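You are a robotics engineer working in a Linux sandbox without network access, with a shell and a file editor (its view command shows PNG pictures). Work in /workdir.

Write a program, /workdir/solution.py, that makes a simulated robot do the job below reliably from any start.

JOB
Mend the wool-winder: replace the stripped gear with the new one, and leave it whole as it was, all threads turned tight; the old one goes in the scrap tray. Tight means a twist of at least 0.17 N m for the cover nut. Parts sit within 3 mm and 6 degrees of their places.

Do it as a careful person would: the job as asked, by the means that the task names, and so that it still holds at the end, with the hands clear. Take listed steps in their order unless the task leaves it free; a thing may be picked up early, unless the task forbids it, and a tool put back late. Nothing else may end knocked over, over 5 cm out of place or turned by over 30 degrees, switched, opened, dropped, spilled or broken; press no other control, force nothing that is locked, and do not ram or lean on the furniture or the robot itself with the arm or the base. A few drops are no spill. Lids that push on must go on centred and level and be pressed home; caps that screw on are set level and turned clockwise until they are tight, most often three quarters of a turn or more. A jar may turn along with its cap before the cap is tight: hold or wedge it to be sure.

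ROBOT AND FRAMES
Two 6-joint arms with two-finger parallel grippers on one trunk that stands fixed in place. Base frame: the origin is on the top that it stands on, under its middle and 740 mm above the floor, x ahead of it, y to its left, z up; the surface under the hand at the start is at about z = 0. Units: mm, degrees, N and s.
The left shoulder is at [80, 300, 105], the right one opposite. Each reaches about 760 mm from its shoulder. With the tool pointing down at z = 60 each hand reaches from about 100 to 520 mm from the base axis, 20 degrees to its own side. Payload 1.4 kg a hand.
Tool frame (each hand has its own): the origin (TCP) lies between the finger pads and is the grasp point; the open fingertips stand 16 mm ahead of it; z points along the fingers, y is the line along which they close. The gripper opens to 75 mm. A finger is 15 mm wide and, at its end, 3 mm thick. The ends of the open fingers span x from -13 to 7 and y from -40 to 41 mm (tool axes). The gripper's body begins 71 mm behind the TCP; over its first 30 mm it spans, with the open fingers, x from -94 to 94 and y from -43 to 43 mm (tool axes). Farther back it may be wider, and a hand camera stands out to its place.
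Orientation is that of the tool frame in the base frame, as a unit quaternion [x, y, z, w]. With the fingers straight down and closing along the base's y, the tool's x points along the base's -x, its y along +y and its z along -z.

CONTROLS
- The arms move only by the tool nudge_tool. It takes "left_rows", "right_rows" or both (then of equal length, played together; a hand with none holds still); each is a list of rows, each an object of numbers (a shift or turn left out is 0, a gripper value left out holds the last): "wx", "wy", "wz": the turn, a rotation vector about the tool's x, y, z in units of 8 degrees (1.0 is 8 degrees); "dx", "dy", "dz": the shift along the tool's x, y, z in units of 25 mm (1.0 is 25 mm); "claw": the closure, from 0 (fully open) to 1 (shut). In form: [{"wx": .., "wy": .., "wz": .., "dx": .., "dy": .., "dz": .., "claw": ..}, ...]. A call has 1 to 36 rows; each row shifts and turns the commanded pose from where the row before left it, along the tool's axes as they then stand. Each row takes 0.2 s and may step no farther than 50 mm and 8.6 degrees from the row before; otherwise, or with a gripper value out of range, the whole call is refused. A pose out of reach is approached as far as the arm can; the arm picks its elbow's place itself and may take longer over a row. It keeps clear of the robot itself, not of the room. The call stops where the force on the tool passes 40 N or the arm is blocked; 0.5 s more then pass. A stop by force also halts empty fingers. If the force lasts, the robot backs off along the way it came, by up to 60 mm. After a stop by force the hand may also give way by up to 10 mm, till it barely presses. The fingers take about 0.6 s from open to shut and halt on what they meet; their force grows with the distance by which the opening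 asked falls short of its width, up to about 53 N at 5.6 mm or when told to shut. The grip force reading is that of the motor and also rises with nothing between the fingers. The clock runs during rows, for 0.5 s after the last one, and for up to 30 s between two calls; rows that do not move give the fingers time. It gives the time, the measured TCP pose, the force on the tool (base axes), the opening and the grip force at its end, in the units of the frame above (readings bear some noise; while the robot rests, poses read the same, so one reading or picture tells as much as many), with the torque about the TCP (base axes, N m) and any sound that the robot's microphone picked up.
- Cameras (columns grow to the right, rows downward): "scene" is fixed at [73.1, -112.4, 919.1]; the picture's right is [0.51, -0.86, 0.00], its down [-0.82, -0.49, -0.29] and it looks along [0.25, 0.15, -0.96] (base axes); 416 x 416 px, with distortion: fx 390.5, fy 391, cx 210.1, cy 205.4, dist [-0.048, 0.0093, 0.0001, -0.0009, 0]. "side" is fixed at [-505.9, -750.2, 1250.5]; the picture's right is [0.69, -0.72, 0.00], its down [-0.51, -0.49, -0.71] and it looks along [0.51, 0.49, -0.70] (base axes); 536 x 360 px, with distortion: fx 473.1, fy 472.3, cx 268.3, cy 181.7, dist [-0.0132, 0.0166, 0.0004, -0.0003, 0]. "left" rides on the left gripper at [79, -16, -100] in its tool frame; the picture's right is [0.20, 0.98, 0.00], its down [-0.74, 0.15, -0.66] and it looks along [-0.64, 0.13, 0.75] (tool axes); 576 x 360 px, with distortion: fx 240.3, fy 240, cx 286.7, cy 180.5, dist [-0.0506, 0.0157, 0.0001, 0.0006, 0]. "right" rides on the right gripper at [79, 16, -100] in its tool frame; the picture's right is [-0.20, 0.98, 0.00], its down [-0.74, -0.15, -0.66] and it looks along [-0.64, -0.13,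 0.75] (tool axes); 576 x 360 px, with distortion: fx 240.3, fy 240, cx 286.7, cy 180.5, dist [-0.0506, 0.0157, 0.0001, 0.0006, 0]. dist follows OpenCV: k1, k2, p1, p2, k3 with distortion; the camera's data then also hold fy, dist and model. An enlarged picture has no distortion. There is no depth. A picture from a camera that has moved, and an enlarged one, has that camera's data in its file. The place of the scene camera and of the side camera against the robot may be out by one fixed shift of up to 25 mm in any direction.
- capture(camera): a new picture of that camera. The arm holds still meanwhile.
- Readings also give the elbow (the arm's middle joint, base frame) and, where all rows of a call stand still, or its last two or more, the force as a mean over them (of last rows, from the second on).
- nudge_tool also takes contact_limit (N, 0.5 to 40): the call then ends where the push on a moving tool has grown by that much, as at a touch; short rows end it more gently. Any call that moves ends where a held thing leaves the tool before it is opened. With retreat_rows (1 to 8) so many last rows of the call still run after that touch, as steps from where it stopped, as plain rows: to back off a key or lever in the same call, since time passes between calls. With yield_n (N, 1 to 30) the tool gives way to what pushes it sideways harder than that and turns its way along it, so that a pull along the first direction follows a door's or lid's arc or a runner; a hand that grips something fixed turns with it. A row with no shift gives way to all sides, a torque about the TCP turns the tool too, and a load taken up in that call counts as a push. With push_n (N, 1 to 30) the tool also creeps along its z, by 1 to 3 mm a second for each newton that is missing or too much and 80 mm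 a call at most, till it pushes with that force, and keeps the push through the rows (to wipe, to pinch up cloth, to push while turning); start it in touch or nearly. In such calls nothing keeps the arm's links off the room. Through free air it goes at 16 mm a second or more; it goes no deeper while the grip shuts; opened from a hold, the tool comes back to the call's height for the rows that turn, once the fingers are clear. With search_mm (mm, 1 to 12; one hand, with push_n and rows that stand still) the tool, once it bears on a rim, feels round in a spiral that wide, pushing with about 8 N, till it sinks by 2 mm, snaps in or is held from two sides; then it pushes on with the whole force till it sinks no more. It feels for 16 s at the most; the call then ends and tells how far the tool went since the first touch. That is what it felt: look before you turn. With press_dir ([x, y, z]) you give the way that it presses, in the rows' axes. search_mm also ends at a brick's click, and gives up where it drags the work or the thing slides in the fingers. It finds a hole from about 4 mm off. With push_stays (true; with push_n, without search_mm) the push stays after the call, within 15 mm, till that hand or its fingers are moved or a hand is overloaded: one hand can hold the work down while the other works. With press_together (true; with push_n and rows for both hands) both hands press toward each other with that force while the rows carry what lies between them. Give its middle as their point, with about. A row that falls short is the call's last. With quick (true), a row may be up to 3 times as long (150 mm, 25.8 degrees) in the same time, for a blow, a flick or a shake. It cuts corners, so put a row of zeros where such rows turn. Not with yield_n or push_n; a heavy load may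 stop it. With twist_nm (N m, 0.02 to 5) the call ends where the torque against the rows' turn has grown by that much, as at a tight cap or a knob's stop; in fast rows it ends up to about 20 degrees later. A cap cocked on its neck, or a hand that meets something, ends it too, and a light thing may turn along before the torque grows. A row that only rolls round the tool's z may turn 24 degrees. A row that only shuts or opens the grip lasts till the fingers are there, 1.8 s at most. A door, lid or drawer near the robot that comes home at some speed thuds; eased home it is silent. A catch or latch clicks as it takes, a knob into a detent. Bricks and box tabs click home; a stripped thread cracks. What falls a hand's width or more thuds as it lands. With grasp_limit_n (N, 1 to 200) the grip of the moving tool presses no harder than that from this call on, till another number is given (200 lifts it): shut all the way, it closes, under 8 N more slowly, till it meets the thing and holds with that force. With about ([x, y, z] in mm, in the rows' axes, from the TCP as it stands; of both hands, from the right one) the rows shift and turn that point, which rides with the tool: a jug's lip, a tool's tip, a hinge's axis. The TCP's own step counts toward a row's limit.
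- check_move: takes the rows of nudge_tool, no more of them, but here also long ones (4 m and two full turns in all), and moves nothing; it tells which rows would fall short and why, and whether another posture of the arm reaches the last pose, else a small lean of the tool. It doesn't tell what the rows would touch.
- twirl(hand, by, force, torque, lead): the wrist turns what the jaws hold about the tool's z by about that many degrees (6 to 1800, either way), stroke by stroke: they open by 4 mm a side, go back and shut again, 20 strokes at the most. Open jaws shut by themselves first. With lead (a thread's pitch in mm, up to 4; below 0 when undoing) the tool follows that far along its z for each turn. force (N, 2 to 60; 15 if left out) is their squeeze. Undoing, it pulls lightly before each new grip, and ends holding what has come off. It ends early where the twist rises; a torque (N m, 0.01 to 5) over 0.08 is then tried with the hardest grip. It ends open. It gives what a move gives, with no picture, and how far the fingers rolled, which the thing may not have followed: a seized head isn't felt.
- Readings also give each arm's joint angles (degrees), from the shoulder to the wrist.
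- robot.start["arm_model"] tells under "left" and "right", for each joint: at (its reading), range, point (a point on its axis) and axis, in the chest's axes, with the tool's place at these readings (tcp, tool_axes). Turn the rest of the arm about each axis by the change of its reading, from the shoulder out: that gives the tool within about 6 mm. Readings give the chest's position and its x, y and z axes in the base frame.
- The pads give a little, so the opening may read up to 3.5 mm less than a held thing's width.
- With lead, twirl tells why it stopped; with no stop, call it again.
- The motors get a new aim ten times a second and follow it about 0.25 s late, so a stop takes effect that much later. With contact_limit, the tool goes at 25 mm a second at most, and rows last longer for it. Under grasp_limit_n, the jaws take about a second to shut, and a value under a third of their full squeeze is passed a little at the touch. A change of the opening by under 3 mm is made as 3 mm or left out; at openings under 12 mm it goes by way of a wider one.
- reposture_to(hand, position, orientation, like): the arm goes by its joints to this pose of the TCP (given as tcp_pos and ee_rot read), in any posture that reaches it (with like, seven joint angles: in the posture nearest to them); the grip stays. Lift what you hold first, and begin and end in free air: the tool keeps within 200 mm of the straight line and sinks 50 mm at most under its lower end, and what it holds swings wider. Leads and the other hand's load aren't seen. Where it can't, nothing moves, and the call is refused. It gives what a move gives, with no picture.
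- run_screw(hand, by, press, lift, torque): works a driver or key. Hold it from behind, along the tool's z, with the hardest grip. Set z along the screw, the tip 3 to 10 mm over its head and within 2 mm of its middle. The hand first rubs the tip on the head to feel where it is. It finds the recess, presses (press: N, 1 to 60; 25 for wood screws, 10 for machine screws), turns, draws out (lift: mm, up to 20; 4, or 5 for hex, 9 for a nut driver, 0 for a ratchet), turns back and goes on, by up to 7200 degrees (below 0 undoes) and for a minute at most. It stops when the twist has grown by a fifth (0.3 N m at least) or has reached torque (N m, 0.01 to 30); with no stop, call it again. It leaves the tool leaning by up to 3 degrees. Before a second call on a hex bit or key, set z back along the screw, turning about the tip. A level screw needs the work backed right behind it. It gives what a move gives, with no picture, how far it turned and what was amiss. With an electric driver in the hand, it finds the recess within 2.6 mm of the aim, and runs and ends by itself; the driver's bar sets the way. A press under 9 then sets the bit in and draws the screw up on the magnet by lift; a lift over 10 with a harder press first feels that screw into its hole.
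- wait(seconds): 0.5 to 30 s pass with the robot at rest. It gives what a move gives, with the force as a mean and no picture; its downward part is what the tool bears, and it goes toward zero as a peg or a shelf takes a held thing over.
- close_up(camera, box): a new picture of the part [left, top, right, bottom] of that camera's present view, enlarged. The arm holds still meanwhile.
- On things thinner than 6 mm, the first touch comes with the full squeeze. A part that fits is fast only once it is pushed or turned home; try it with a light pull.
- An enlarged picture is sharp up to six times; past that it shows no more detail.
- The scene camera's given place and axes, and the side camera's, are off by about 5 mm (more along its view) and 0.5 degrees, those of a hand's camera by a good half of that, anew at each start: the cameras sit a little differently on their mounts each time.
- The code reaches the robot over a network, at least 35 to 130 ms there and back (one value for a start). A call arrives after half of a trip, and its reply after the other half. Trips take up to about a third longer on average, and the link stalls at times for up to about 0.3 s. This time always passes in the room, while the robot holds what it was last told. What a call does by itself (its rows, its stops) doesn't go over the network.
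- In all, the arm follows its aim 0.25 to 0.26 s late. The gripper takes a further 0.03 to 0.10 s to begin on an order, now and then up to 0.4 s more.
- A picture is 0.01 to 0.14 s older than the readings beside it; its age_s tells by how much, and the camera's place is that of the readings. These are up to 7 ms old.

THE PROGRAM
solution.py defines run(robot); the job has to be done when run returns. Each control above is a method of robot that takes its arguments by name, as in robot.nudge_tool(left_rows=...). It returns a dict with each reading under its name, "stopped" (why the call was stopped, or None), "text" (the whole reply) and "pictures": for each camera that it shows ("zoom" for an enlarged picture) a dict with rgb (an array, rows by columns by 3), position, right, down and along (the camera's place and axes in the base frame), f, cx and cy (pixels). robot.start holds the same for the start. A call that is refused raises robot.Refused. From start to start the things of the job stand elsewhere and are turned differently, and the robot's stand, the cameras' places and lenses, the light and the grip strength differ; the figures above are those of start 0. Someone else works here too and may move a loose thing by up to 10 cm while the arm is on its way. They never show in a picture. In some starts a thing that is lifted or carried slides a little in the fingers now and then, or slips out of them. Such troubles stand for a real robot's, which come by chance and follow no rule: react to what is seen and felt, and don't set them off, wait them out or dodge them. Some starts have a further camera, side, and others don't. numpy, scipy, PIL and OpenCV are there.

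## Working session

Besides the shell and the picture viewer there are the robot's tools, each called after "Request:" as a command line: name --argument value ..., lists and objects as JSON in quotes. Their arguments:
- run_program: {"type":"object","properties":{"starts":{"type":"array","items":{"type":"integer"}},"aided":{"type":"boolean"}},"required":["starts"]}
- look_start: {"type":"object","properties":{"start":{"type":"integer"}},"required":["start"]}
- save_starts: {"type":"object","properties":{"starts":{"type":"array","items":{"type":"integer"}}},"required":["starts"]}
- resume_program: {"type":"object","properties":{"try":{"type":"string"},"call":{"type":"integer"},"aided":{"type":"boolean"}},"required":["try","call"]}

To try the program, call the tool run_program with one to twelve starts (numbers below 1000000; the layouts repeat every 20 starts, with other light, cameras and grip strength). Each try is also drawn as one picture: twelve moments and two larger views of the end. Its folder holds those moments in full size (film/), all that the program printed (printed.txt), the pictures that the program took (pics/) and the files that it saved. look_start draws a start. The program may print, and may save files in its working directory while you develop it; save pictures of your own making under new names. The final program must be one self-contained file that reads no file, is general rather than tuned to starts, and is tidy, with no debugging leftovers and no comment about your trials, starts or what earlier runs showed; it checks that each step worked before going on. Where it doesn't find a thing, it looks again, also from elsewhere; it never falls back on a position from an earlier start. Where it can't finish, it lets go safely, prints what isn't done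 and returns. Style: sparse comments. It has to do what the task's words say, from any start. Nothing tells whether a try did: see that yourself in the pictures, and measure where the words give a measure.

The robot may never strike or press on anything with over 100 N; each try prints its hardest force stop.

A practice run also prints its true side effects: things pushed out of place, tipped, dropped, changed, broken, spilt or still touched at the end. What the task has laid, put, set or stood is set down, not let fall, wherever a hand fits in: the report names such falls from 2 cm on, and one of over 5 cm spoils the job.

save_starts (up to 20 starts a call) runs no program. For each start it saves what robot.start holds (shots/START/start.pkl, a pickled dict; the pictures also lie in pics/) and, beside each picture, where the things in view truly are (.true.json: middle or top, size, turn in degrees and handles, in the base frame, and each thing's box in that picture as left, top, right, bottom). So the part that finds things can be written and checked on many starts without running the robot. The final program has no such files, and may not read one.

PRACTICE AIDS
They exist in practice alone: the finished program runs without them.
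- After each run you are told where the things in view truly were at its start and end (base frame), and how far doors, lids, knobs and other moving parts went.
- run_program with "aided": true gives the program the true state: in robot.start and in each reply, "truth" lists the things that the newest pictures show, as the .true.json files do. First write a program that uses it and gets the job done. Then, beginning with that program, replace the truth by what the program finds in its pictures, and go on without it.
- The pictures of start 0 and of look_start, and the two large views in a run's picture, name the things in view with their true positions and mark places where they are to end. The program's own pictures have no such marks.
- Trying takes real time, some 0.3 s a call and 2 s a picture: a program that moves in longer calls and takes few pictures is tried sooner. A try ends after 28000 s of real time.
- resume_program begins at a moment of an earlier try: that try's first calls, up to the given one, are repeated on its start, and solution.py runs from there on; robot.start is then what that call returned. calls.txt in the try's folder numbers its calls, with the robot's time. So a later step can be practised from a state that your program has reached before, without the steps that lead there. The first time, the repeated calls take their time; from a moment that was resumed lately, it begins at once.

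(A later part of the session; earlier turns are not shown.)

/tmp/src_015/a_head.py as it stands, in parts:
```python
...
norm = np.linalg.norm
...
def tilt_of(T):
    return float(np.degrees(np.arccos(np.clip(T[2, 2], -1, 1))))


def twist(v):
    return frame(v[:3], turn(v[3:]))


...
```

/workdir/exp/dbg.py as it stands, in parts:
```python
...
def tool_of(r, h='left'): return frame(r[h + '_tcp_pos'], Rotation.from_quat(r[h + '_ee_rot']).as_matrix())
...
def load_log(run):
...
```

```bash
cd /workdir && cat src/i_job.py
```

```text
# ---------------------------------------------------------------- the job

class Job(Seeking):
    def __init__(self, robot):
        super().__init__(robot)
        self.span, self.unseen = (0, 0), 0

    def prepare(self):
        """Find the things in the scene camera, then learn the hands' cameras and the arms' errors."""
        self.scene_shift = None
        for arm in self.arms:
            arm.jaws(75)
        scene = self.scene()
        self.board, score = search(*scene, MARKS['board'], BOARD_TOP, (300, 0), (100, 200), range(-102, -77, 4), 8)
        say('   board %.2f' % score)
        if score < 0.2:
            raise Setback('the board is not to be seen')
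        surveyed = self.survey(MARKS['base'] + MARKS['winder'], 0, range(-180, 180, 10), 12, scene)
        self.tray.T = self.survey(MARKS['tray'], BOARD_TOP, range(-180, 0, 12), 10, scene)
        self.new.T = self.survey(MARKS['new gear'], BOARD_TOP, [0], 5, scene)
        self.belief.set_winder(surveyed)
        for arm in self.arms:
            for y in (400, 340, 280):
                self.travel(arm, downward((230, y * np.sign(arm.foot[1]), 150), 0))
                if arm.find_fingertips():
                    break
            else:
                raise Setback('a camera does not show its fingertips')
        for arm, x, back, roll in ((self.left, -40, 40, 0), (self.left, -90, 40, 45), (self.left, 40, 40, -45),
                                   (self.right, 60, 110, 0), (self.right, 100, 70, -50)):
            self.make_way_for(arm)
            for T in self.viewpoints(arm, put(self.belief.winder(), (x, 0, 0)), back, 155, [roll]):
                self.travel(arm, T)
                fit, centre, _ = self.fit_winder(arm, roll == 0)
                if fit:
                    self.belief.update(arm, fit, centre)
                elif roll == 0:
                    raise Setback('the winder is not to be seen')
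        self.rest(self.right)
        shift = self.scene_shift = frame((self.belief.winder() - surveyed)[:3, 3])
        self.board, self.tray.T, self.new.T = shift @ self.board, shift @ self.tray.T, shift @ self.new.T

    def hold_poses(self, arm, spots, hands):
        """Poses in which the shut hand bears on the winder: (merit, room from the other hand, pose, tip)."""
        points = np.vstack([put(self.pose_of(part), part.skin) for part in self.parts] + [put(self.board, LEAFLET)])
        others, found = np.vstack([put(T, hand_skin(75)) for T in hands]), []
        for (rank, spot), lean, swing, roll in product(enumerate(put(self.belief.winder(), spots)), range(20, 61, 10),
                                                       range(-60, 61, 20), range(-100, 101, 25)):
            R = turn((0, 0, arm.azimuth(spot) + swing)) @ turn((0, -lean, 0)) @ downward(spot, roll - swing)[:3, :3]
            tip = np.r_[np.clip(-30 * R[2, :2], (-4, -2.5), (5, 2.5)), 16]
            T = frame(spot - R @ tip, R)
            room = self.clearance(others, [T, raised(T, 20)], 0, most=50)
            ease = min(1, (room - 5) / 25)
            if ease > 0.2:
                ease = min(ease, (self.clearance(points, [raised(T, 12), raised(T, 30)], 0) - 3) / 5)
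            if ease > 0.2:
                ease = min(ease, (min(arm.slack(T, 0), arm.slack(raised(T, 30), 0)) - 2) / 8)
            if ease > 0.2:
                found.append((ease * (1.2 - lean / 100 - abs(swing) / 1000 - rank / 6), room, T, tip))
        return sorted(found, key=lambda item: -item[0])

    def allowed_together(self, hold, grasp):
        """Whether the robot lets its hands come as near each other as that."""
        closer = frame(4 * unit((grasp - hold)[:3, 3]) - (0, 0, 3)) @ hold
        right = self.right.rows(self.right.line(self.right.pose(), closer, 150, 40), split=False)
        left = self.left.rows([raised(grasp, -2)], split=False)
        still = [{'dz': 0.0}]
        reply = self.robot.check_move(left_rows=still * len(right) + left, right_rows=right + still)
        say('   check', len(right), reply['text'][:300].replace('\n', ' | '))
        return f'row {len(right)}' not in reply['text'] and f'row {len(right) + 1}' not in reply['text']

    def hold_down(self, spots, grasp):
        """The right hand presses the winder to the board."""
        arm, winder, least = self.right, self.belief.winder(), 0
        arm.jaws(0, 20)
        for _, room, T, tip in self.hold_poses(arm, spots, [grasp, raised(grasp, 26)]):
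            if room > least:
                say('   hold', room, brief(T), put(inv(winder) @ T, tip))
                if self.allowed_together(T, grasp):
                    break
                least = min(room + 2, 49)
        else:
            raise Setback('there is no room to hold the winder down')
        for height in (70, 25):
            self.travel(arm, arm.leaned(raised(self.belief.winder() @ inv(winder) @ T, height)))
            self.sight_winder(arm)
        T = self.belief.winder() @ inv(winder) @ T
        arm.go(raised(T, 6))
        arm.settle(raised(T, 6), 0.8)
        if abs(arm.lower(T, 7)) > 5:
            raise Setback('the right hand has missed the winder')
        T = arm.pose()
        for force in (8, 16, 24):
            arm.bear(T, -force, tip)

    def pull_off(self, part, spots):
        if part.holder != 'winder':
            return
        arm, other, seated = self.left, self.right, self.pose_of(part)
        self.make_way_for(arm)
        grasps = self.grasps(arm, part, [seated])
        grasp = min(grasps[:len(grasps) * 3 // 4 + 1], key=lambda G: put(G, hand_skin(75))[:, 0].max())
        arm.jaws(self.opening(part.width))
        self.travel(arm, arm.leaned(backed(seated @ grasp, part.standoff(grasp))))
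        if not self.sight_winder(arm) or norm((self.pose_of(part) - seated)[:3, 3]) > 10:
            raise Setback('the winder is not where it was')
        self.hold_down(spots, seated @ grasp)
        self.seize(arm, part, grasp)
        T, arm.heard = arm.pose(), ''
        for force in range(4, 45, 4):
            if not other.strain or other.force[2] < 7:
                raise Setback('the right hand does not hold the winder down')
            arm.bear(T, force)
            if 'pop' in arm.heard or (arm.pose() - T)[2, 3] > 7 or arm.force[2] < -28:
                break
        if 'pop' not in arm.heard and arm.force[2] < -5:
            raise Setback(f'the {part.name} does not come off')
        arm.strain = None
        arm.go(raised(T, 22), 4)
        tell(self, 'base', part.name)
        other.relax()
        other.go(raised(other.pose(), 12), 4)
        self.rest(other)
        self.check_grip(arm)
        self.set_down(arm, self.parking(arm))

    def lift_off(self, part, shared=False):
        if part.holder != 'winder':
            return
        arm = self.left
        self.make_way_for(arm)
        self.seize(arm, part, self.grasps(arm, part, [self.pose_of(part)])[0])
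        if not self.lift(arm, part.peg + 6 - part.seat[2, 3]):
            raise Setback(f'the {part.name} sticks')
        self.check_grip(arm)
        self.set_down(arm, self.parking(arm, shared))

    def sight_tray(self, arm):
        view, tray = arm.look()[0], self.tray
        T, score = search(view, arm.camera(), MARKS['tray'], BOARD_TOP, tray.T[:2, 3], (120, 120),
                          yaw_of(tray.T) + np.arange(-30, 31, 10), 8, self.screens(arm.camera(), [tray]))
        say('   tray', '%.2f' % score, brief(T), 'was', brief(tray.T))
        if score > 0.3:
            tray.T = T
        return score > 0.3

    def find_tray(self, arm):
        for T in self.viewpoints(arm, self.tray.T[:3, 3], -10, 115, (0, 60, -60, 105, -105))[:2]:
            self.travel(arm, T)
            if self.sight_tray(arm):
                return
        self.tray.T = self.survey(MARKS['tray'], BOARD_TOP, range(-180, 0, 12), 10)
        raise Setback('the scrap tray is not where it was')

    def scrap(self, part):
        arm = self.right
        if self.in_tray(part):
            return
        self.make_way_for(arm)
        self.find_tray(arm)
        self.pick_up(arm, part)
        places = [flat(*self.tray.T[:2, 3], BOARD_TOP + 4, yaw) for yaw in range(0, 360, 15)]
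        place = self.easiest(arm, part, [(T, [T @ inv(part.T)]) for T in places])[0]
        self.travel(arm, raised(place @ inv(part.T), 32))
        if not self.sight_tray(arm) or norm((self.tray.T - place)[:2, 3]) > 12:
            raise Setback('the scrap tray is not where it was')
        self.set_down(arm, place)
        if not self.in_tray(part):
            raise Setback(f'the {part.name} is not in the scrap tray')

    def check_seat(self, part):
        arm = self.left
        if not (self.sight_winder(arm) and self.sight(arm, part, (1.5, 1.5, 2, 1, 1, 4)) and self.seated(part)):
            raise Setback(f'the {part.name} is not in its seat')
        tell(self, 'base', part.name)
        part.T, part.lost = part.seat @ flat(0, 0, 0, yaw_of(inv(part.seat) @ part.T)), False

    def lay_on(self, part):
        if part.holder == 'winder' and self.seated(part):
            return
        arm = self.left
        self.lift_off(part)
        self.pick_up(arm, part, self.belief.winder() @ part.seat if part.period == 360 else None)
        seats = [part.seat @ flat(0, 0, 0, yaw) for yaw in range(0, 360, part.period)]
        self.slip_on(arm, self.easiest(arm, part, [(S, [self.belief.winder() @ S @ inv(part.T)]) for S in seats])[0])
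        self.let_go(arm, 'winder')
        self.check_seat(part)

    def press_on(self, part):
        arm = self.left
        if part.holder == 'winder':
            self.seize(arm, part, self.grasps(arm, part, [self.pose_of(part)])[0])
            T, arm.heard = arm.pose(), ''
        else:
            self.pick_up(arm, part, self.belief.winder() @ part.seat)
            T, arm.heard = self.slip_on(arm, part.seat), ''
        for force in range(4, 41, 4):
            home = 'snap' in arm.heard
            arm.bear(raised(T, (arm.pose() - T)[2, 3]), -force)
            if home or arm.force[2] > 30:
                break
        arm.relax()
        self.let_go(arm, 'winder')
        self.check_seat(part)

    def nut_grasp(self, nut, yaw, rise=None):
        rise = np.clip(nut.T[2, 3] - NUT_FOOT, 0, THREAD) if rise is None else rise
        return downward(put(self.belief.winder() @ nut.seat @ nut.grasp(0), (0, 0, -rise)), yaw)

    def plan_strokes(self, nut, around=None):
        """Find the tool's yaws between which the hand can turn a nut: the widest span, or that around a yaw."""
        arm, points, spans = self.left, self.obstacles(self.left, [nut]), [[]]
        points = points[points[:, 2] > NUT_FOOT + 1]
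        for yaw in arm.azimuth(put(self.belief.winder(), nut.seat[:3, 3])) + np.arange(-120, 121, 4):
            poses, width = [self.nut_grasp(nut, yaw, rise) for rise in (0, THREAD)], nut.width + 8
            if self.clearance(points, poses[:1], width) > 6 and min(arm.slack(T, width) for T in poses) > 3.5:
                spans[-1].append(yaw)
            else:
                spans.append([])
        spans = [span for span in spans if len(span) > 7 and (around is None or span[0] < around < span[-1])]
        if not spans:
            raise Setback('the hand has no room to turn the cover nut')
        widest = max(spans, key=len)
        self.span, self.unseen = (widest[0], widest[-1]), 0
        say('   span %.0f %.0f' % self.span)

    def grip_nut(self, nut, sense, firm):
        """Take a new grip, from which the hand can turn a nut farthest one way; gives its pose and that angle."""
        arm = self.left
        arm.jaws(nut.width + 8)
        if self.unseen > 450:
            self.sight_winder(arm)
            self.plan_strokes(nut, np.mean(self.span))
        first, last = self.span[::sense]
        T = self.nut_grasp(nut, first)
        arm.go(T)
        arm.settle(T, 0.8, 2)
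        first = np.mean(self.span) + wrap(tool_yaw(arm.pose()) - np.mean(self.span))
        T = self.nut_grasp(nut, first)
        if norm((arm.pose() - T)[:3, 3]) > 4 or abs(last - first) < 15:
            raise Setback('the hand does not get round the cover nut')
        self.grip(arm, nut, nut.width, 200 if firm else 25)
        return T, last - first

    def turn_nut(self, nut, T, by, push=0.0, **options):
        """Turn the gripped nut from the tool's pose T along its thread; gives the last pose aimed at."""
        arm, stud = self.left, frame(put(self.belief.winder(), nut.seat[:3, 3]))
        poses = [stud @ flat(0, 0, PITCH * angle / 360, angle) @ inv(stud) @ T
                 for angle in np.linspace(0, by, int(abs(by) / 8.2) + 2)[1:]]
        arm.follow([arm.bearing(P, np.array([0, 0, -push])) for P in poses] if push else poses, T, **options)
        turned = by / 2 + wrap(tool_yaw(arm.pose()) - tool_yaw(T) - by / 2)
        nut.T = nut.T @ flat(0, 0, PITCH * turned / 360, turned)
        self.unseen += abs(turned) + 450 * (norm((arm.pose() - poses[-1])[:2, 3]) > 2.5)
        say('   turned %.0f of %.0f rise %.2f' % (turned, by, nut.T[2, 3] - NUT_FOOT), (arm.pose() - poses[-1])[:3, 3], arm.force, arm.torque, arm.width)
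        return poses[-1]

    def nut_comes_off(self, nut, T):
        """Try to lift the nut from the tool's pose T; the camera tells whether the winder stays behind."""
        arm, start, on_stud = self.left, self.left.pose(), nut.T
        self.assign(nut, arm, start @ inv(T) @ self.pose_of(nut))
        if self.lift(arm, 11):
            fit = self.fit_winder(arm)[0]
            say('   lifted', fit and (arm.camera() @ fit.T @ nut.seat)[2, 3] - NUT_FOOT, arm.force)
            if (arm.camera() @ fit.T @ nut.seat)[2, 3] < NUT_FOOT + 5 if fit else arm.force[2] > -3:
                return True
            arm.go(start, 2)
        self.assign(nut, 'winder', self.belief.winder() @ on_stud)
        return False

    def unscrew(self, nut):
        if nut.holder != 'winder':
            return
        arm, turned, tried = self.left, 0, -360
        nut.T = nut.seat @ flat(0, 0, np.clip(nut.T[2, 3] - NUT_FOOT, 0, THREAD), yaw_of(nut.T))
        self.make_way_for(arm)
        self.plan_strokes(nut)
        self.approach(arm, nut, inv(self.pose_of(nut)) @ self.nut_grasp(nut, np.mean(self.span)), nut.width)
        self.plan_strokes(nut, np.mean(self.span))
        (T, by), nut.fast = self.grip_nut(nut, 1, True), False
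        while turned < 12 * 360:
            stiff = turned > 0 and arm.torque[2] < -0.18
            if (stiff or nut.T[2, 3] > NUT_FOOT + THREAD - 0.1) and turned > tried + 200:
                if self.nut_comes_off(nut, T):
                    break
                tried = turned
            if turned:
                T, by = self.grip_nut(nut, 1, stiff)
            T, turned = self.turn_nut(nut, T, by), turned + by
            nut.T[2, 3] = min(nut.T[2, 3], NUT_FOOT + THREAD)
        else:
            raise Setback('the cover nut does not come off')
        arm.jaws(0, 40)
        self.check_grip(arm)
        self.set_down(arm, self.parking(arm))

    def tighten(self, nut, idle):
        """Creep on till the twist, less what the wrist reads when idle, is well over the one asked."""
        arm, felt = self.left, [0, 0]
        T, by = self.grip_nut(nut, -1, True)
        for step in range(int(-by / 2.5)):
            T = self.turn_nut(nut, T, -2.5)
            felt.append(arm.torque[2] - idle)
            if np.mean(felt[-3:]) > 1.5 * TIGHT:
                return True
            if step > 10 and np.mean(felt[-3:]) < 0.4 * TIGHT or step > 24:
                break
        return False

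    def screw_on(self, nut):
        if nut.fast and nut.holder == 'winder' and self.seated(nut):
            return
        arm, idle, turned = self.left, [], 0
        self.unscrew(nut)
        self.pick_up(arm, nut)
        self.plan_strokes(nut)
        seat = nut.seat @ flat(0, 0, 0, self.span[1] - 4 - tool_yaw(self.belief.winder() @ nut.seat @ inv(nut.T)))
        T = self.slip_on(arm, seat)
        self.plan_strokes(nut, np.mean(self.span))
        T, by = raised(T, (arm.pose() - T)[2, 3]), -np.ptp(self.span) - wrap(tool_yaw(T) - self.span[1])
        self.assign(nut, 'winder', self.belief.winder() @ raised(seat, THREAD))
        while not nut.fast:
            if turned > 12 * 360:
                raise Setback('the cover nut does not get tight')
            if turned:
                T, by = self.grip_nut(nut, -1, False)
            self.turn_nut(nut, T, by, 3.0 * (turned < 400), twist_nm=0.13)
            turned -= by
            if not arm.stopped and arm.torque[2] < 0.18:
                idle.append(arm.torque[2])
            else:
                nut.fast = self.tighten(nut, np.median(idle or [0.05]))
        nut.T[2, 3], nut.lost = NUT_FOOT, True
        arm.jaws(nut.width + 8)
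        arm.go(raised(arm.pose(), 26))
        self.check_seat(nut)

    def withdraw(self):
        for arm in self.arms:
            self.rest(arm)

    def abandon(self):
        """Lower what is still held till it meets something, and let it go."""
        for arm in self.arms:
            if arm.held and not arm.emptied():
                arm.lower(raised(arm.pose(), -arm.lowest(arm.pose(), arm.held)), 10)
            if arm.held:
                self.let_go(arm, None)

    def attempt(self, step, things=(), remedy=None, tries=8):
        """Do a step; after a setback, apply the remedy and try anew."""
        for count in range(tries):
            try:
                if count and remedy:
                    remedy()
                say('=====', step.__name__, getattr(things[0], 'name', '') if things else '', 'n', self.robot.n, 't %.0f' % self.robot.t, time.strftime('%H:%M:%S'))
                step(*things)
                self.headroom = self.leeway = 0
                checkpoint(self, step.__name__)
                return True
            except (Setback, self.robot.Refused, ArithmeticError, ValueError, IndexError) as trouble:
                print('Setback:', trouble)
                say('SETBACK', trouble, '' if isinstance(trouble, Setback) else __import__('traceback').format_exc()); tell(self, *[p.name for p in self.parts if p.lost or p in things or p is self.base]); checkpoint(self, 'setback')
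        return False

    def plan(self):
        return [('find the things', self.prepare),
                ('take the cone off', self.pull_off, self.cone, [(112, -8, 19.7)]),
                ('take the hand wheel off', self.pull_off, self.wheel, [(47, 0, NUT_FOOT), (76, 0, NUT_FOOT + 18)]),
                *[('undo a cover nut', self.unscrew, nut) for nut in self.nuts],
                ('take the cover off', self.lift_off, self.cover),
                ('take the stripped gear out', self.lift_off, self.old, True),
                ('put it in the scrap tray', self.scrap, self.old),
                ('fit the new gear', self.lay_on, self.new),
                ('put the cover on', self.lay_on, self.cover),
                *[('screw a cover nut tight', self.screw_on, nut) for nut in self.nuts],
                ('press the hand wheel on', self.press_on, self.wheel),
                ('press the cone on', self.press_on, self.cone)]

    def work(self, steps):
        while steps and self.attempt(steps[0][1], steps[0][2:], self.recover):
            steps.pop(0)
        if steps:
            print('Not done:', '; '.join(step[0] for step in steps))
            if not self.attempt(self.free_hands, tries=2):
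                self.attempt(self.abandon, tries=2)
        self.attempt(self.withdraw, (), self.free_hands, 3)


def run(robot):
    job = Job(robot)
    job.work(job.plan())
```

```bash
cd /workdir && cat /tmp/a1.py; python3 /tmp/a1.py 018_start49 128 140 right; grep -n "hold\|bear\|=====\|base" runs/018_start49/dev.txt | head -60
```

```text
import sys
exec(open('/workdir/exp/dbg.py').read())
run=sys.argv[1]; a,b=int(sys.argv[2]),int(sys.argv[3]); h=sys.argv[4] if len(sys.argv)>4 else 'left'
L={l['n']:l for l in load_log(run)}
for n in range(a,b+1):
    l=L[n]; r=l['rep']
    if h+'_tcp_pos' not in r or l['name']!='nudge_tool': print(n,l['name']); continue
    rows=l['kw'].get(h+'_rows') or []
    S=np.eye(4)
    for w in rows: S=S@twist(np.array([w.get(k,0) for k in ('dx','dy','dz','wx','wy','wz')])*(25,25,25,8,8,8))
    T=tool_of(r,h)
    print(n,len(rows),untwist(S),'claw %.2f'%rows[-1]['claw'] if rows and 'claw' in rows[-1] else '',{k:v for k,v in l['kw'].items() if 'rows' not in k},'| t%.1f'%r['time_s'],T[:3,3],'yaw %.0f'%tool_yaw(T),'F',r[h+'_force'],'M',r[h+'_wrist_torque'],'w',r[h+'_grip_width'],(r['stopped'] or '')[:40],r.get('heard') or '')
128 0 [0. 0. 0. 0. 0. 0.]  {} | t202.8 [274.4 129.3  71.7] yaw -37 F [-1.7, -2.1, 16.8] M [0.1, -0.04, 0.02] w 0.0  
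129 0 [0. 0. 0. 0. 0. 0.]  {} | t204.0 [274.4 129.3  71.7] yaw -37 F [-0.7, -1.1, 18.3] M [0.09, -0.04, -0.01] w 0.0  
130 0 [0. 0. 0. 0. 0. 0.]  {} | t205.3 [274.4 129.3  71.8] yaw -37 F [0.1, -2.2, 17.1] M [0.08, -0.01, -0.03] w 0.0  
131 0 [0. 0. 0. 0. 0. 0.]  {} | t206.5 [274.4 129.3  71.8] yaw -37 F [-0.7, -2.2, 17.3] M [0.11, 0.02, 0.0] w 0.0  
132 0 [0. 0. 0. 0. 0. 0.]  {} | t207.8 [274.5 129.4  71.8] yaw -37 F [-0.9, -1.8, 16.8] M [0.03, -0.02, -0.01] w 0.0  pop
133 0 [0. 0. 0. 0. 0. 0.]  {} | t209.6 [274.5 129.4  71.8] yaw -37 F [-1.2, -2.1, 16.0] M [0.06, -0.03, -0.02] w 0.0  
134 capture
135 36 [  9.09  49.69 -16.32 -10.37   3.     1.47]  {} | t217.8 [276.8 131.6  78.8] yaw -38 F [2.2, 3.1, 4.0] M [0.06, 0.09, -0.04] w 0.0  
136 17 [ 5.23 23.92 -3.15 -4.81  1.43  0.68]  {} | t221.8 [275.9 132.5  80.3] yaw -38 F [-0.5, -2.1, 2.2] M [-0.02, 0.12, 0.01] w 0.1  
137 5 [ 1.5   8.96 -7.92 -0.    0.   -0.  ]  {} | t223.5 [273.5 128.   82. ] yaw -38 F [1.0, 2.5, -5.5] M [0.09, 0.16, 0.0] w 0.2  
138 26 [-287.5  -289.22 -472.22   47.16  -13.53   10.74]  {} | t229.5 [ 217.8 -486.6  142.1] yaw -49 F [1.4, -0.8, 1.3] M [0.0, 0.0, -0.01] w 0.1  
139 close_up
140 0 [0. 0. 0. 0. 0. 0.]  {} | t234.2 [ 217.5 -486.7  142.2] yaw -49 F [0.8, -0.7, -0.7] M [-0.05, -0.03, 0.01] w 0.1  
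1:===== prepare  n 0 t 0 12:45:58
14:===== pull_off cone n 39 t 57 12:47:40
16:   hold 32.44895223066142 (277.0 91.6 34.3 yaw -13.5 tilt 40.0) [112.   -8.   19.7]
24:   bear right -8 [ 0.52 -2.4  -2.15] [-1.05  0.2  -0.21] [ 0.4 -0.3  7.1] 0.0
25:   bear right -16 [-0.66 -3.53 -4.51] [-1.19  0.3  -0.07] [-0.1 -1.9 14.5] 0.0
26:   bear right -24 [-2.33 -4.55 -6.68] [-1.56  0.38  0.14] [-0.6 -3.3 19.7] 0.0
29:   bear left 4 [-0.8   0.09  0.59] [ 0.   -0.11 -0.12] [ 1.  -0.5 -0.9] 30.0
30:   bear left 8 [-1.01  0.08  1.28] [ 0.   -0.   -0.23] [ 1.5  0.2 -1.6] 30.0
31:   bear left 12 [-1.61 -0.23  1.77] [ 0.01 -0.11 -0.34] [ 1.1  0.6 -7.5] 30.0
32:   bear left 16 [-1.92 -0.43  1.66] [ 0.12 -0.11 -0.46] [-0.5  1.3 -7.5] 30.0
33:   bear left 20 [-1.82  0.27  2.07] [ 0.01 -0.11 -0.34] [  0.9   1.1 -12.4] 30.0
35:   bear left 24 [-3.56 -0.47  6.74] [-0.34  0.11 -0.23] [ 0.6  0.7 -1.2] 30.0
36:      truth winder base [281.0, 212.0, 51.0] -89.0 0 [6.0, 97.0]
47:===== pull_off hand wheel n 93 t 147 12:54:08
49:   hold 31.79315876810591 (275.7 128.8 75.1 yaw -37.1 tilt 50.0) [76.   0.  62.4]
57:   bear right -8 [-0.47 -1.71 -2.65] [-1.18  0.14 -0.01] [0.2 0.4 5.3] 0.0
58:   bear right -16 [-1.64 -2.96 -6.29] [-1.83  0.46  0.05] [-1.5 -3.4 12.1] 0.0
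59:   bear right -24 [-1.53 -5.11 -9.61] [-1.93  0.64  0.03] [-0.8 -3.8 18.9] 0.0
62:   bear left 4 [0.18 0.49 1.1 ] [ 0.24 -0.08  0.17] [ 1.2 -0.7 -1. ] 53.0
63:   bear left 8 [0.28 0.9  1.4 ] [ 0.24 -0.24  0.33] [-1.7 -0.9 -1.2] 53.0
64:   bear left 12 [0.27 0.99 1.89] [0.32 0.01 0.33] [-0.6  0.7 -7.1] 53.0
65:   bear left 16 [0.37 0.99 2.09] [ 0.48 -0.15  0.33] [ 0.3  0.  -6. ] 53.0
66:   bear left 20 [0.47 0.99 2.2 ] [ 0.4  -0.24  0.33] [  1.3  -1.  -10.1] 53.0
68:   bear left 24 [1.33 2.57 5.81] [ 0.89 -0.55  0.34] [-0.8 -1.6 -0.5] 53.0
69:      truth winder base [281.0, 213.0, 51.0] -89.0 0 [6.0, 97.0]
80:===== unscrew cover nut n 148 t 242 13:01:18
116:===== unscrew cover nut n 237 t 450 13:14:53
168:===== lift_off cover n 410 t 739 13:33:32
181:===== lift_off stripped gear n 437 t 769 13:35:06
191:===== scrap stripped gear n 455 t 799 13:36:17
199:      truth winder base [277.0, 203.0, 52.0] -90.0 0 [6.0, 97.0]
217:===== scrap stripped gear n 509 t 890 13:39:22
233:===== lay_on new gear n 535 t 929 13:40:52
264:      truth winder base [277.0, 203.0, 52.0] -90.0 0 [6.0, 97.0]
267:===== lay_on cover n 600 t 1010 13:44:10
291:      truth winder base [277.0, 203.0, 52.0] -90.0 0 [6.0, 97.0]
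296:===== screw_on cover nut n 672 t 1059 13:46:50
360:      truth winder base [278.0, 204.0, 52.0] -90.0 0 [6.0, 97.0]
364:===== screw_on cover nut n 802 t 1307 14:03:09
435:      truth winder base [277.0, 204.0, 52.0] -91.0 0 [6.0, 97.0]
439:===== press_on hand wheel n 1005 t 1599 14:21:56
459:   bear left -4 [ 0.21  0.37 -0.31] [-0.14  0.13 -0.02] [0.1 0.3 2.7] 53.0
460:   bear left -8 [ 0.31  1.27 -0.4 ] [0.11 0.17 0.07] [ 0.4 -0.9  9.2] 53.0
461:   bear left -12 [ 0.11  1.07 -0.3 ] [0.21 0.24 0.07] [-0.4  0.9 10.5] 53.0
463:   bear left -16 [ 0.21  1.37 -1.3 ] [0.05 0.27 0.23] [ 1.  -0.2 13.6] 53.0
464:   bear left -20 [ 0.01  1.67 -0.49] [0.18 0.08 0.23] [ 0.8 -0.7 21.6] 52.9
468:      truth winder base [277.0, 204.0, 52.0] -91.0 0 [6.0, 97.0]
471:===== press_on cone n 1055 t 1652 14:24:32
485:   bear left -4 [ 0.3   0.54 -0.18] [-0.01 -0.11  0.27] [-1.1 -0.7  1.8] 30.2
486:   bear left -8 [ 0.39 -0.26 -0.52] [0.29 0.17 0.27] [2.  0.1 8.1] 30.2
487:   bear left -12 [-0.01 -0.05 -0.29] [-0.05  0.11  0.16] [ 1.3 -1.1 12.3] 30.2
488:   bear left -16 [ 0.19  0.06 -0.31] [0.16 0.26 0.5 ] [ 0.1  0.1 15.8] 30.2
490:   bear left -20 [ 1.11  0.58 -0.98] [0.14 0.38 0.63] [ 0.6 -0.3 15.7] 30.2
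491:   bear left -24 [ 0.59  0.06 -0.31] [0.16 0.26 0.5 ] [ 0.7 -1.  22.2] 30.2
495:      truth winder base [277.0, 204.0, 52.0] -91.0 0 [6.0, 97.0]
498:===== withdraw  n 1099 t 1702 14:26:52
```

```bash
cd /workdir && cat exp/harness.py exp/full.py; cat /tmp/dry.sh; cat exp/mock.py | head -150
```

```text
# ================= development harness (not part of the final program)
import pickle, time, sys, os, types
np.set_printoptions(precision=2, suppress=True, linewidth=200)
OUT = open('dev.txt', 'a') if not globals().get('OFFLINE') else sys.stdout
def say(*a, skip=False):
    if not skip: print(*a, file=OUT); OUT.flush()
class Logged:
    def __init__(s, robot, n=0):
        s.r, s.n, s.log, s.truth, s.start, s.Refused, s.t = robot, n, [], {}, robot.start, robot.Refused, 0
        s.keep('start', {}, robot.start, 0)
    def keep(s, name, kw, rep, dt):
        for t in rep.get('truth') or []: s.truth[t['name']] = t
        r = dict(rep); s.t = r.get('time_s', s.t)
        r['pictures'] = {c: {k: v for k, v in p.items() if k != 'rgb'} for c, p in (rep.get('pictures') or {}).items()}
        with open('log.pkl', 'ab') as f: pickle.dump(dict(n=s.n, name=name, kw=kw, rep=r, dt=dt), f)
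        s.last = rep
    def __getattr__(s, name):
        def call(**kw):
            t = time.time(); rep = getattr(s.r, name)(**kw); s.n += 1
            s.keep(name, kw, rep, time.time() - t)
            if name == 'nudge_tool' and 'out of reach' in rep['text']: say('      [%d] %s' % (s.n, rep['text'][rep['text'].find('out of reach') + 47:][:200].split(chr(10))[0]))
            if rep.get('stopped') or rep.get('heard'): say('      [%d] %s heard=%s' % (s.n, (rep.get('stopped') or '')[:110], rep.get('heard')))
            return rep
        return call
def _register():
    m = types.ModuleType('sol_dev'); sys.modules['sol_dev'] = m
    for k, v in list(globals().items()):
        if isinstance(v, type) and v.__module__ in (__name__, 'sol_dev', 'builtins') and k[0].isupper() and v.__name__ == k:
            v.__module__ = 'sol_dev'; setattr(m, k, v)
def checkpoint(job, tag=''):
    _register()
    class P(pickle.Pickler):
        def persistent_id(s, o): return 'robot' if isinstance(o, Logged) else None
    with open('ck_%04d.pkl' % job.robot.n, 'wb') as f: P(f).dump(job)
    say('== checkpoint', job.robot.n, tag, 't=%.0f' % job.robot.t)
def restore(run, n, robot):
    _register()
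    class U(pickle.Unpickler):
        def persistent_load(s, p): return robot
    return U(open('/workdir/runs/%s/ck_%04d.pkl' % (run, n), 'rb')).load()
def tell(job, *names, cam='left'):
    r = job.robot.capture(camera=cam)
    for t in r.get('truth') or []:
        if any(n in t['name'] for n in names): say('      truth', t['name'], t.get('centre'), t['yaw'], t.get('tilt'), t.get('foot_top_z'))
def brief(T): return '(%.1f %.1f %.1f yaw %.1f tilt %.1f)' % (*T[:3, 3], yaw_of(T @ downward((0, 0, 0), 0)) if T[2, 2] < 0 else yaw_of(T), min(tilt_of(T), 180 - tilt_of(T)))
def record(arm, aim):
    with open('stiff.pkl', 'ab') as f: pickle.dump((arm.name, arm.reading_for(aim, arm.q)[1], arm.q, arm.force, arm.torque), f)
def resumed(robot, run, n):
    job = restore(run, n, Logged(robot, n))
    start = pickle.load(open('/workdir/shots/%d/start.pkl' % (int(run.split('start')[1].split('_')[0]) % 20), 'rb'))
    fresh = Job(types.SimpleNamespace(start=start))
    for a, b in [(job, fresh), *zip(job.arms, fresh.arms), *zip(job.parts, fresh.parts)]:
        for k, v in vars(b).items():
            if not hasattr(a, k): setattr(a, k, v)
    return job
def keep_sheets(job, part, point, sheets):
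    if globals().get('OFFLINE'): return
    checkpoint(job, 'sheets %s %s' % (part.name, point))
    with open('sheets.pkl', 'ab') as f:
        pickle.dump(dict(n=job.robot.n, index=job.parts.index(part), point=point, cameras=[inv(s.back) for s in sheets]), f)
def keep_fit(job, arm, part, fit):
    if globals().get('OFFLINE'): return
    with open('fits.pkl', 'ab') as f:
        pickle.dump(dict(n=job.robot.n, name=part.name, holder=getattr(part.holder, 'name', part.holder), T=fit.T, guess=inv(arm.camera()) @ job.pose_of(part), views=len(fit.probes), camera=arm.camera(),
             tools=[(a.pose(), a.width) for a in job.arms], poses=[job.pose_of(p) for p in job.parts], index=job.parts.index(part), match=fit.match,
             dots=[(p.view.project(put(fit.T, p.rows[:, :3])), p.weigh(fit.T, 0.3)[1]) for p in fit.probes]), f)


def run(robot):
    job = Job(Logged(robot))
    job.work(job.plan())
cd /workdir; export OMP_NUM_THREADS=1; python3 exp/mock.py $1 > /tmp/m1.txt 2>&1 & python3 exp/mock.py $2 > /tmp/m2.txt 2>&1; wait; cat /tmp/m1.txt /tmp/m2.txt | cut -c1-200
exec(open('/workdir/exp/dbg.py').read())
import traceback
say = lambda *a, **k: None
checkpoint = tell = lambda *a, **k: None
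class Mock:
    Refused = RuntimeError
    def __init__(s, st):
        s.start, s.n, s.t, s.notes, s.job = st, 0, 0, [], None
        s.state = {k: v for k, v in st.items() if k.startswith(('left_', 'right_'))}; s.step = ''; s.high = {}; s.foot = 999
    def check_move(s, **kw): return {'text': 'every row is in reach'}
    def nudge_tool(s, left_rows=None, right_rows=None, **kw):
        job = s.job; s.n += 1
        arm = job.left if left_rows else job.right; rows = left_rows or right_rows; T, q, w = arm.read, arm.q, arm.width; worst = 99; poses = []
        for r in rows:
            v = np.array([r.get(k, 0) for k in ('dx', 'dy', 'dz', 'wx', 'wy', 'wz')]) * (25, 25, 25, 8, 8, 8)
            assert norm(v[:3]) <= 50 and norm(v[3:]) <= 8.6
            T = T @ twist(v); q2 = arm.chain.solve(T, q); q = q if q2 is None else q2; worst = min(worst, -50 if q2 is None else arm.chain.slack(q)); poses.append(T)
            if 'claw' in r: w = 75 * (1 - r['claw']); w = (arm.gripped if arm.held else s.gripped) if r['claw'] == 1 else w
            if arm.held:
                P = put(T @ arm.held.T, arm.held.skin); s.high[arm.held.name] = max(s.high.get(arm.held.name, 0), P[:, 2].min())
                s.foot = min(s.foot, *(norm(P[:, :2] - a.foot, axis=1).min() for a in job.arms))
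        g = min(arm.off_shoulder(P, w) for P in poses)
        if g < -3: s.notes.append('%s %s shoulder %.0f at %s' % (s.step, arm.name, g, brief(T)))
        s.t += 0.5 + 0.2 * len(rows)
        if worst < 0: s.notes.append('%s %s limit %.0f at %s' % (s.step, arm.name, worst, brief(T)))
        c = job.clearance(arm.other.skin(), poses, w, None, 30)
        if c < 8: s.notes.append('%s hands %.0f' % (s.step, c))
        if len(rows) > 3 and not s.quiet:
            skip = [p for p in job.parts if norm((job.pose_of(p) - T)[:2, 3]) < 4 or norm((job.pose_of(p) - poses[0])[:2, 3]) < 4 or p is s.target]
            c = job.clearance(job.obstacles(arm, skip), poses[1:], w)
            if c < 1.5: s.notes.append('%s %s clearance %.1f at %s' % (s.step, arm.name, c, brief(poses[0]) + brief(T) + str([p.name for p in job.parts if p.holder is not arm and job.clearance(put(job.pose_of(p), p.skin), poses[1:], w) < 1.5])))
            if arm.held and norm((T - poses[0])[:2, 3]) > 15:
                c = job.clearance(job.obstacles(arm), poses[1:], w, arm.held)
                if c < 2: s.notes.append('%s %s load clearance %.1f at %s' % (s.step, arm.name, c, brief(poses[0]) + brief(T)))
        h = arm.name + '_'
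        s.state.update({h + 'tcp_pos': T[:3, 3], h + 'ee_rot': Rotation.from_matrix(T[:3, :3]).as_quat(), h + 'grip_width': w, h + 'joint angles': np.insert(q, 2, 0), 'right_force': [0, 0, 20]})
        return dict(s.state, stopped=None, heard='')
    gripped, quiet, target = 0, False, None
def mock_job(s):
    st = pickle.load(open(f'/workdir/shots/{s}/start.pkl', 'rb')); robot = Mock(st); job = robot.job = true_job(s, robot)
    job.sight_winder = job.sight = job.spot = job.sight_tray = job.seated = lambda *a, **k: True
    job.look_round = lambda *a: None
    def grip(arm, part, width, force): robot.gripped = arm.gripped = width; arm.jaws(0); robot.gripped = 0
    job.grip = grip; turn_nut = job.turn_nut
    def turning(nut, T, by, push=0, **kw):
        r = turn_nut(nut, T, by); job.left.torque = np.array([0, 0, 0.4 * (nut.T[2, 3] < NUT_FOOT - 0.01 and by < 0)]); return r
    job.turn_nut = turning; job.nut_comes_off = lambda nut, T: job.assign(nut, job.left) or job.lift(job.left, 11)
    job.seated = lambda p: max(job.off_seat(p)[:2]) < 2.8
    for arm in job.arms:
        def lower(T, beyond, arm=arm):
            robot.quiet = True; arm.go(raised(T, THREAD * (arm.held in job.nuts and T[2, 3] > 50)), 5); robot.quiet = False; return 0
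        def bear(T, force, at=0, arm=arm): arm.heard += 'pop snap'; arm.strain = T, T
        arm.lower, arm.bear, arm.find_fingertips, arm.look = lower, bear, lambda: True, lambda *a, **k: [None]
    return job
def dry(s):
    job = mock_job(s); t0 = time.time(); places = []
    job.withdraw()
    for what, step, *things in job.plan()[1:]:
        job.robot.step = what[:18]
        try: step(*things)
        except Setback as e: job.robot.notes.append('%s SETBACK %s' % (what, e)); break
        if things and things[0].holder is None: places.append('%s(%.0f,%.0f)' % (things[0].name.split()[-1], *things[0].T[:2, 3]))
    else: job.withdraw()
    print(s, 'calls', job.robot.n, 't %.0f' % job.robot.t, 'cpu %.0f' % (time.time() - t0), *places)
    print('    high', {k.split()[-1] + k[0]: int(v) for k, v in job.robot.high.items()}, 'foot %.0f' % job.robot.foot)
    for n in list(dict.fromkeys(job.robot.notes))[:6]: print('    ', n)
    return job
if __name__ == '__main__' and sys.argv[1:]:
    for s in sys.argv[1:]: dry(int(s)); sys.stdout.flush()
```

```bash
cd /workdir && cat > /tmp/hd.py <<'E'
import sys,glob
exec(open('/workdir/exp/dbg.py').read())
for d in sorted(glob.glob('/workdir/runs/018_start*')):
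    run=d.split('/')[-1]
    L=load_log(run); prev=None
    txt=open(d+'/dev.txt').read().split('\n'); holds=[t for t in txt if t.startswith('   hold')]
    out=[]
    for i,l in enumerate(L[:200]):
        rows=l['kw'].get('right_rows') if l['name']=='nudge_tool' else None
        if rows and len(rows)==5 and not l['kw'].get('contact_limit') and prev is not None:
            S=np.eye(4)
            for w in rows: S=S@twist(np.array([w.get(k,0) for k in ('dx','dy','dz','wx','wy','wz')])*(25,25,25,8,8,8))
            if abs(norm(S[:3,3])-12)<0.3:
                T=tool_of(l['rep'],'right'); out.append((l['n'],np.round((T-prev)[:3,3],1),l['rep']['right_force'],'lean %.0f'%(180-tilt_of(T))))
        if 'right_tcp_pos' in l['rep']: prev=tool_of(l['rep'],'right')
    print(run,out)
E
python3 /tmp/hd.py; python3 /tmp/a1.py 018_start49 105 120 right | cut -c1-200
```

```text
018_start25 [(80, array([ 0.5,  0.7, 11.3]), [0.5, -0.2, -0.9], 'lean 43'), (134, array([-0.1, -0.2, 10.3]), [0.6, 0.2, -0.6], 'lean 43')]
018_start44 [(84, array([-1.2,  0.7, 11. ]), [-0.3, -0.6, 0.5], 'lean 49'), (139, array([ 0.1, -0.7, 10.9]), [-0.2, -0.5, -1.0], 'lean 28')]
018_start46 [(80, array([-0.2, -0.6,  9.6]), [0.1, 0.2, -0.1], 'lean 42'), (137, array([-0.6,  0.3,  9.7]), [1.3, 0.1, 0.2], 'lean 52')]
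018_start47 [(86, array([ 0.2,  0.3, 11.8]), [1.0, 0.5, -1.8], 'lean 39'), (138, array([-0.3,  0.2, 11.2]), [-0.1, -1.5, -0.9], 'lean 30')]
018_start48 [(83, array([-0.6, -0.4, 10.5]), [-0.4, -0.3, -1.0], 'lean 41'), (136, array([-0.7,  1.3, 10. ]), [0.5, -0.5, 0.1], 'lean 42')]
018_start49 [(82, array([ 0.4,  0.6, 10.5]), [-0.6, -0.2, -1.0], 'lean 41'), (137, array([-2.4, -4.5,  1.7]), [1.0, 2.5, -5.5], 'lean 48')]
018_start50 [(84, array([-0.4, -0.1, 10.9]), [0.2, 0.8, -0.3], 'lean 43'), (133, array([ 0.1, -0.3,  9.9]), [0.3, 0.0, -0.4], 'lean 43')]
018_start54 [(86, array([ 0.1,  0.2, 11.8]), [-0.1, -0.3, 0.3], 'lean 37'), (141, array([-0.8,  0.2, 10.4]), [-0.2, -0.6, -1.7], 'lean 38')]
018_start55 [(81, array([-1.8, -0.2,  9.5]), [-0.1, 0.4, -0.1], 'lean 41'), (134, array([1. , 0.1, 9.5]), [0.3, 0.9, -0.4], 'lean 33')]
018_start56 [(81, array([-0.8, -0.8,  9.4]), [0.9, 0.4, -0.1], 'lean 38'), (138, array([-0.1, -0.4, 10.5]), [-0.2, 0.6, -0.2], 'lean 39')]
018_start57 [(87, array([ 0.2,  0.9, 12.2]), [0.3, 0.1, -0.5], 'lean 41'), (141, array([-1. , -0.4, 11.2]), [0.3, -0.7, 0.1], 'lean 42')]
018_start58 [(86, array([-0.2, -0.3, 10.6]), [-0.1, -0.8, -0.8], 'lean 39'), (137, array([ 0.1,  0.3, 11.1]), [0.8, -0.7, -0.2], 'lean 39')]
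105 close_up
106 close_up
107 3 [ -3.99 -32.52  30.86  -0.07   0.3   -0.14]  {} | t168.8 [275.9 133.1 104.7] yaw -38 F [0.1, -1.5, 0.8] M [-0.04, 0.0, 0.01] w 0.1  
108 capture
109 close_up
110 close_up
111 2 [ -2.69 -14.78  11.74  -0.12   0.23  -0.15]  {} | t171.2 [276.5 132.4  86. ] yaw -37 F [-0.6, 0.1, 0.9] M [0.0, 0.03, -0.02] w 0.1  
112 1 [ 0.31 -0.85  0.09  0.28 -0.39 -0.06]  {} | t172.0 [276.3 132.6  84.7] yaw -37 F [-0.2, -2.0, -0.4] M [0.02, -0.01, -0.01] w 0.1  
113 12 [-1.36 -9.77  7.57  0.15 -0.13  0.33]  {'contact_limit': 5} | t175.0 [276.7 135.5  81.1] yaw -37 F [0.5, 0.5, 0.1] M [0.0, -0.05, 0.04] w 0.1 stopped in row 12 (right hand): the forc 
114 9 [-2.19 -8.61  3.    1.   -0.43 -0.18]  {'contact_limit': 5} | t177.3 [276.  134.   81.3] yaw -38 F [-0.2, 0.0, -0.2] M [0.0, 0.0, -0.03] w 0.1 stopped in row 9 (right hand): the force 
115 19 [ -5.89 -25.24   3.2    5.03  -1.57  -0.62]  {} | t181.8 [275.5 132.3  78.6] yaw -37 F [0.2, 0.4, 5.3] M [0.02, -0.09, -0.03] w 0.0  
116 19 [ -5.44 -25.19   3.37   5.06  -1.49  -0.72]  {} | t186.4 [274.3 131.1  74.9] yaw -37 F [-1.5, -3.4, 12.1] M [0.06, -0.11, -0.01] w 0.0  
117 19 [ -4.99 -25.13   3.53   5.09  -1.4   -0.82]  {} | t190.9 [274.4 129.   71.5] yaw -37 F [-0.8, -3.8, 18.9] M [0.11, -0.04, -0.07] w 0.0  
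118 0 [0. 0. 0. 0. 0. 0.]  {'grasp_limit_n': 200} | t191.7 [274.4 129.   71.4] yaw -37 F [-0.7, -1.8, 17.5] M [0.06, 0.01, -0.03] w 0.0  
119 0 [0. 0. 0. 0. 0. 0.]  {} | t192.8 [274.4 129.   71.4] yaw -37 F [-0.5, -1.5, 17.8] M [0.09, -0.05, -0.01] w 0.0  
120 capture
```

```bash
cd /workdir && cat /tmp/a4.py; ls runs/018_start49/pics | sed -n 40,75p | tr '\n' ' '; ls runs/018_start49/film; python3 /tmp/a4.py 018_start49:108,120,134
```

```text
import sys
exec(open('/workdir/exp/dbg.py').read())
ims=[]
for a in sys.argv[1:]:
    run,ns=a.split(':'); L={l['n']:l for l in load_log(run)}
    for n in map(int,ns.split(',')):
        r=with_rgb(run,L[n]); im=list(r['pictures'].values())[0]['rgb'].copy()
        cv2.putText(im,'%s %d'%(run[4:],n),(4,16),0,.5,(255,0,255),1); ims.append(im)
sheet(ims,width=1750)
031_zoom.png 032_zoom.json 032_zoom.png 037_right.json 037_right.png 038_zoom.json 038_zoom.png 039_zoom.json 039_zoom.png 040_zoom.json 040_zoom.png 043_right.json 043_right.png 044_zoom.json 044_zoom.png 045_zoom.json 045_zoom.png 046_zoom.json 046_zoom.png 051_left.json 051_left.png 052_zoom.json 052_zoom.png 054_zoom.json 054_zoom.png 055_zoom.json 055_zoom.png 061_right.json 061_right.png 062_zoom.json 062_zoom.png 063_zoom.json 063_zoom.png 065_right.json 065_right.png 066_zoom.json 00_0s.png
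01_44s.png
02_96s.png
03_153s.png
04_250s.png
05_397s.png
06_616s.png
07_805s.png
08_994s.png
09_1168s.png
10_1440s.png
11_1709s.png
```

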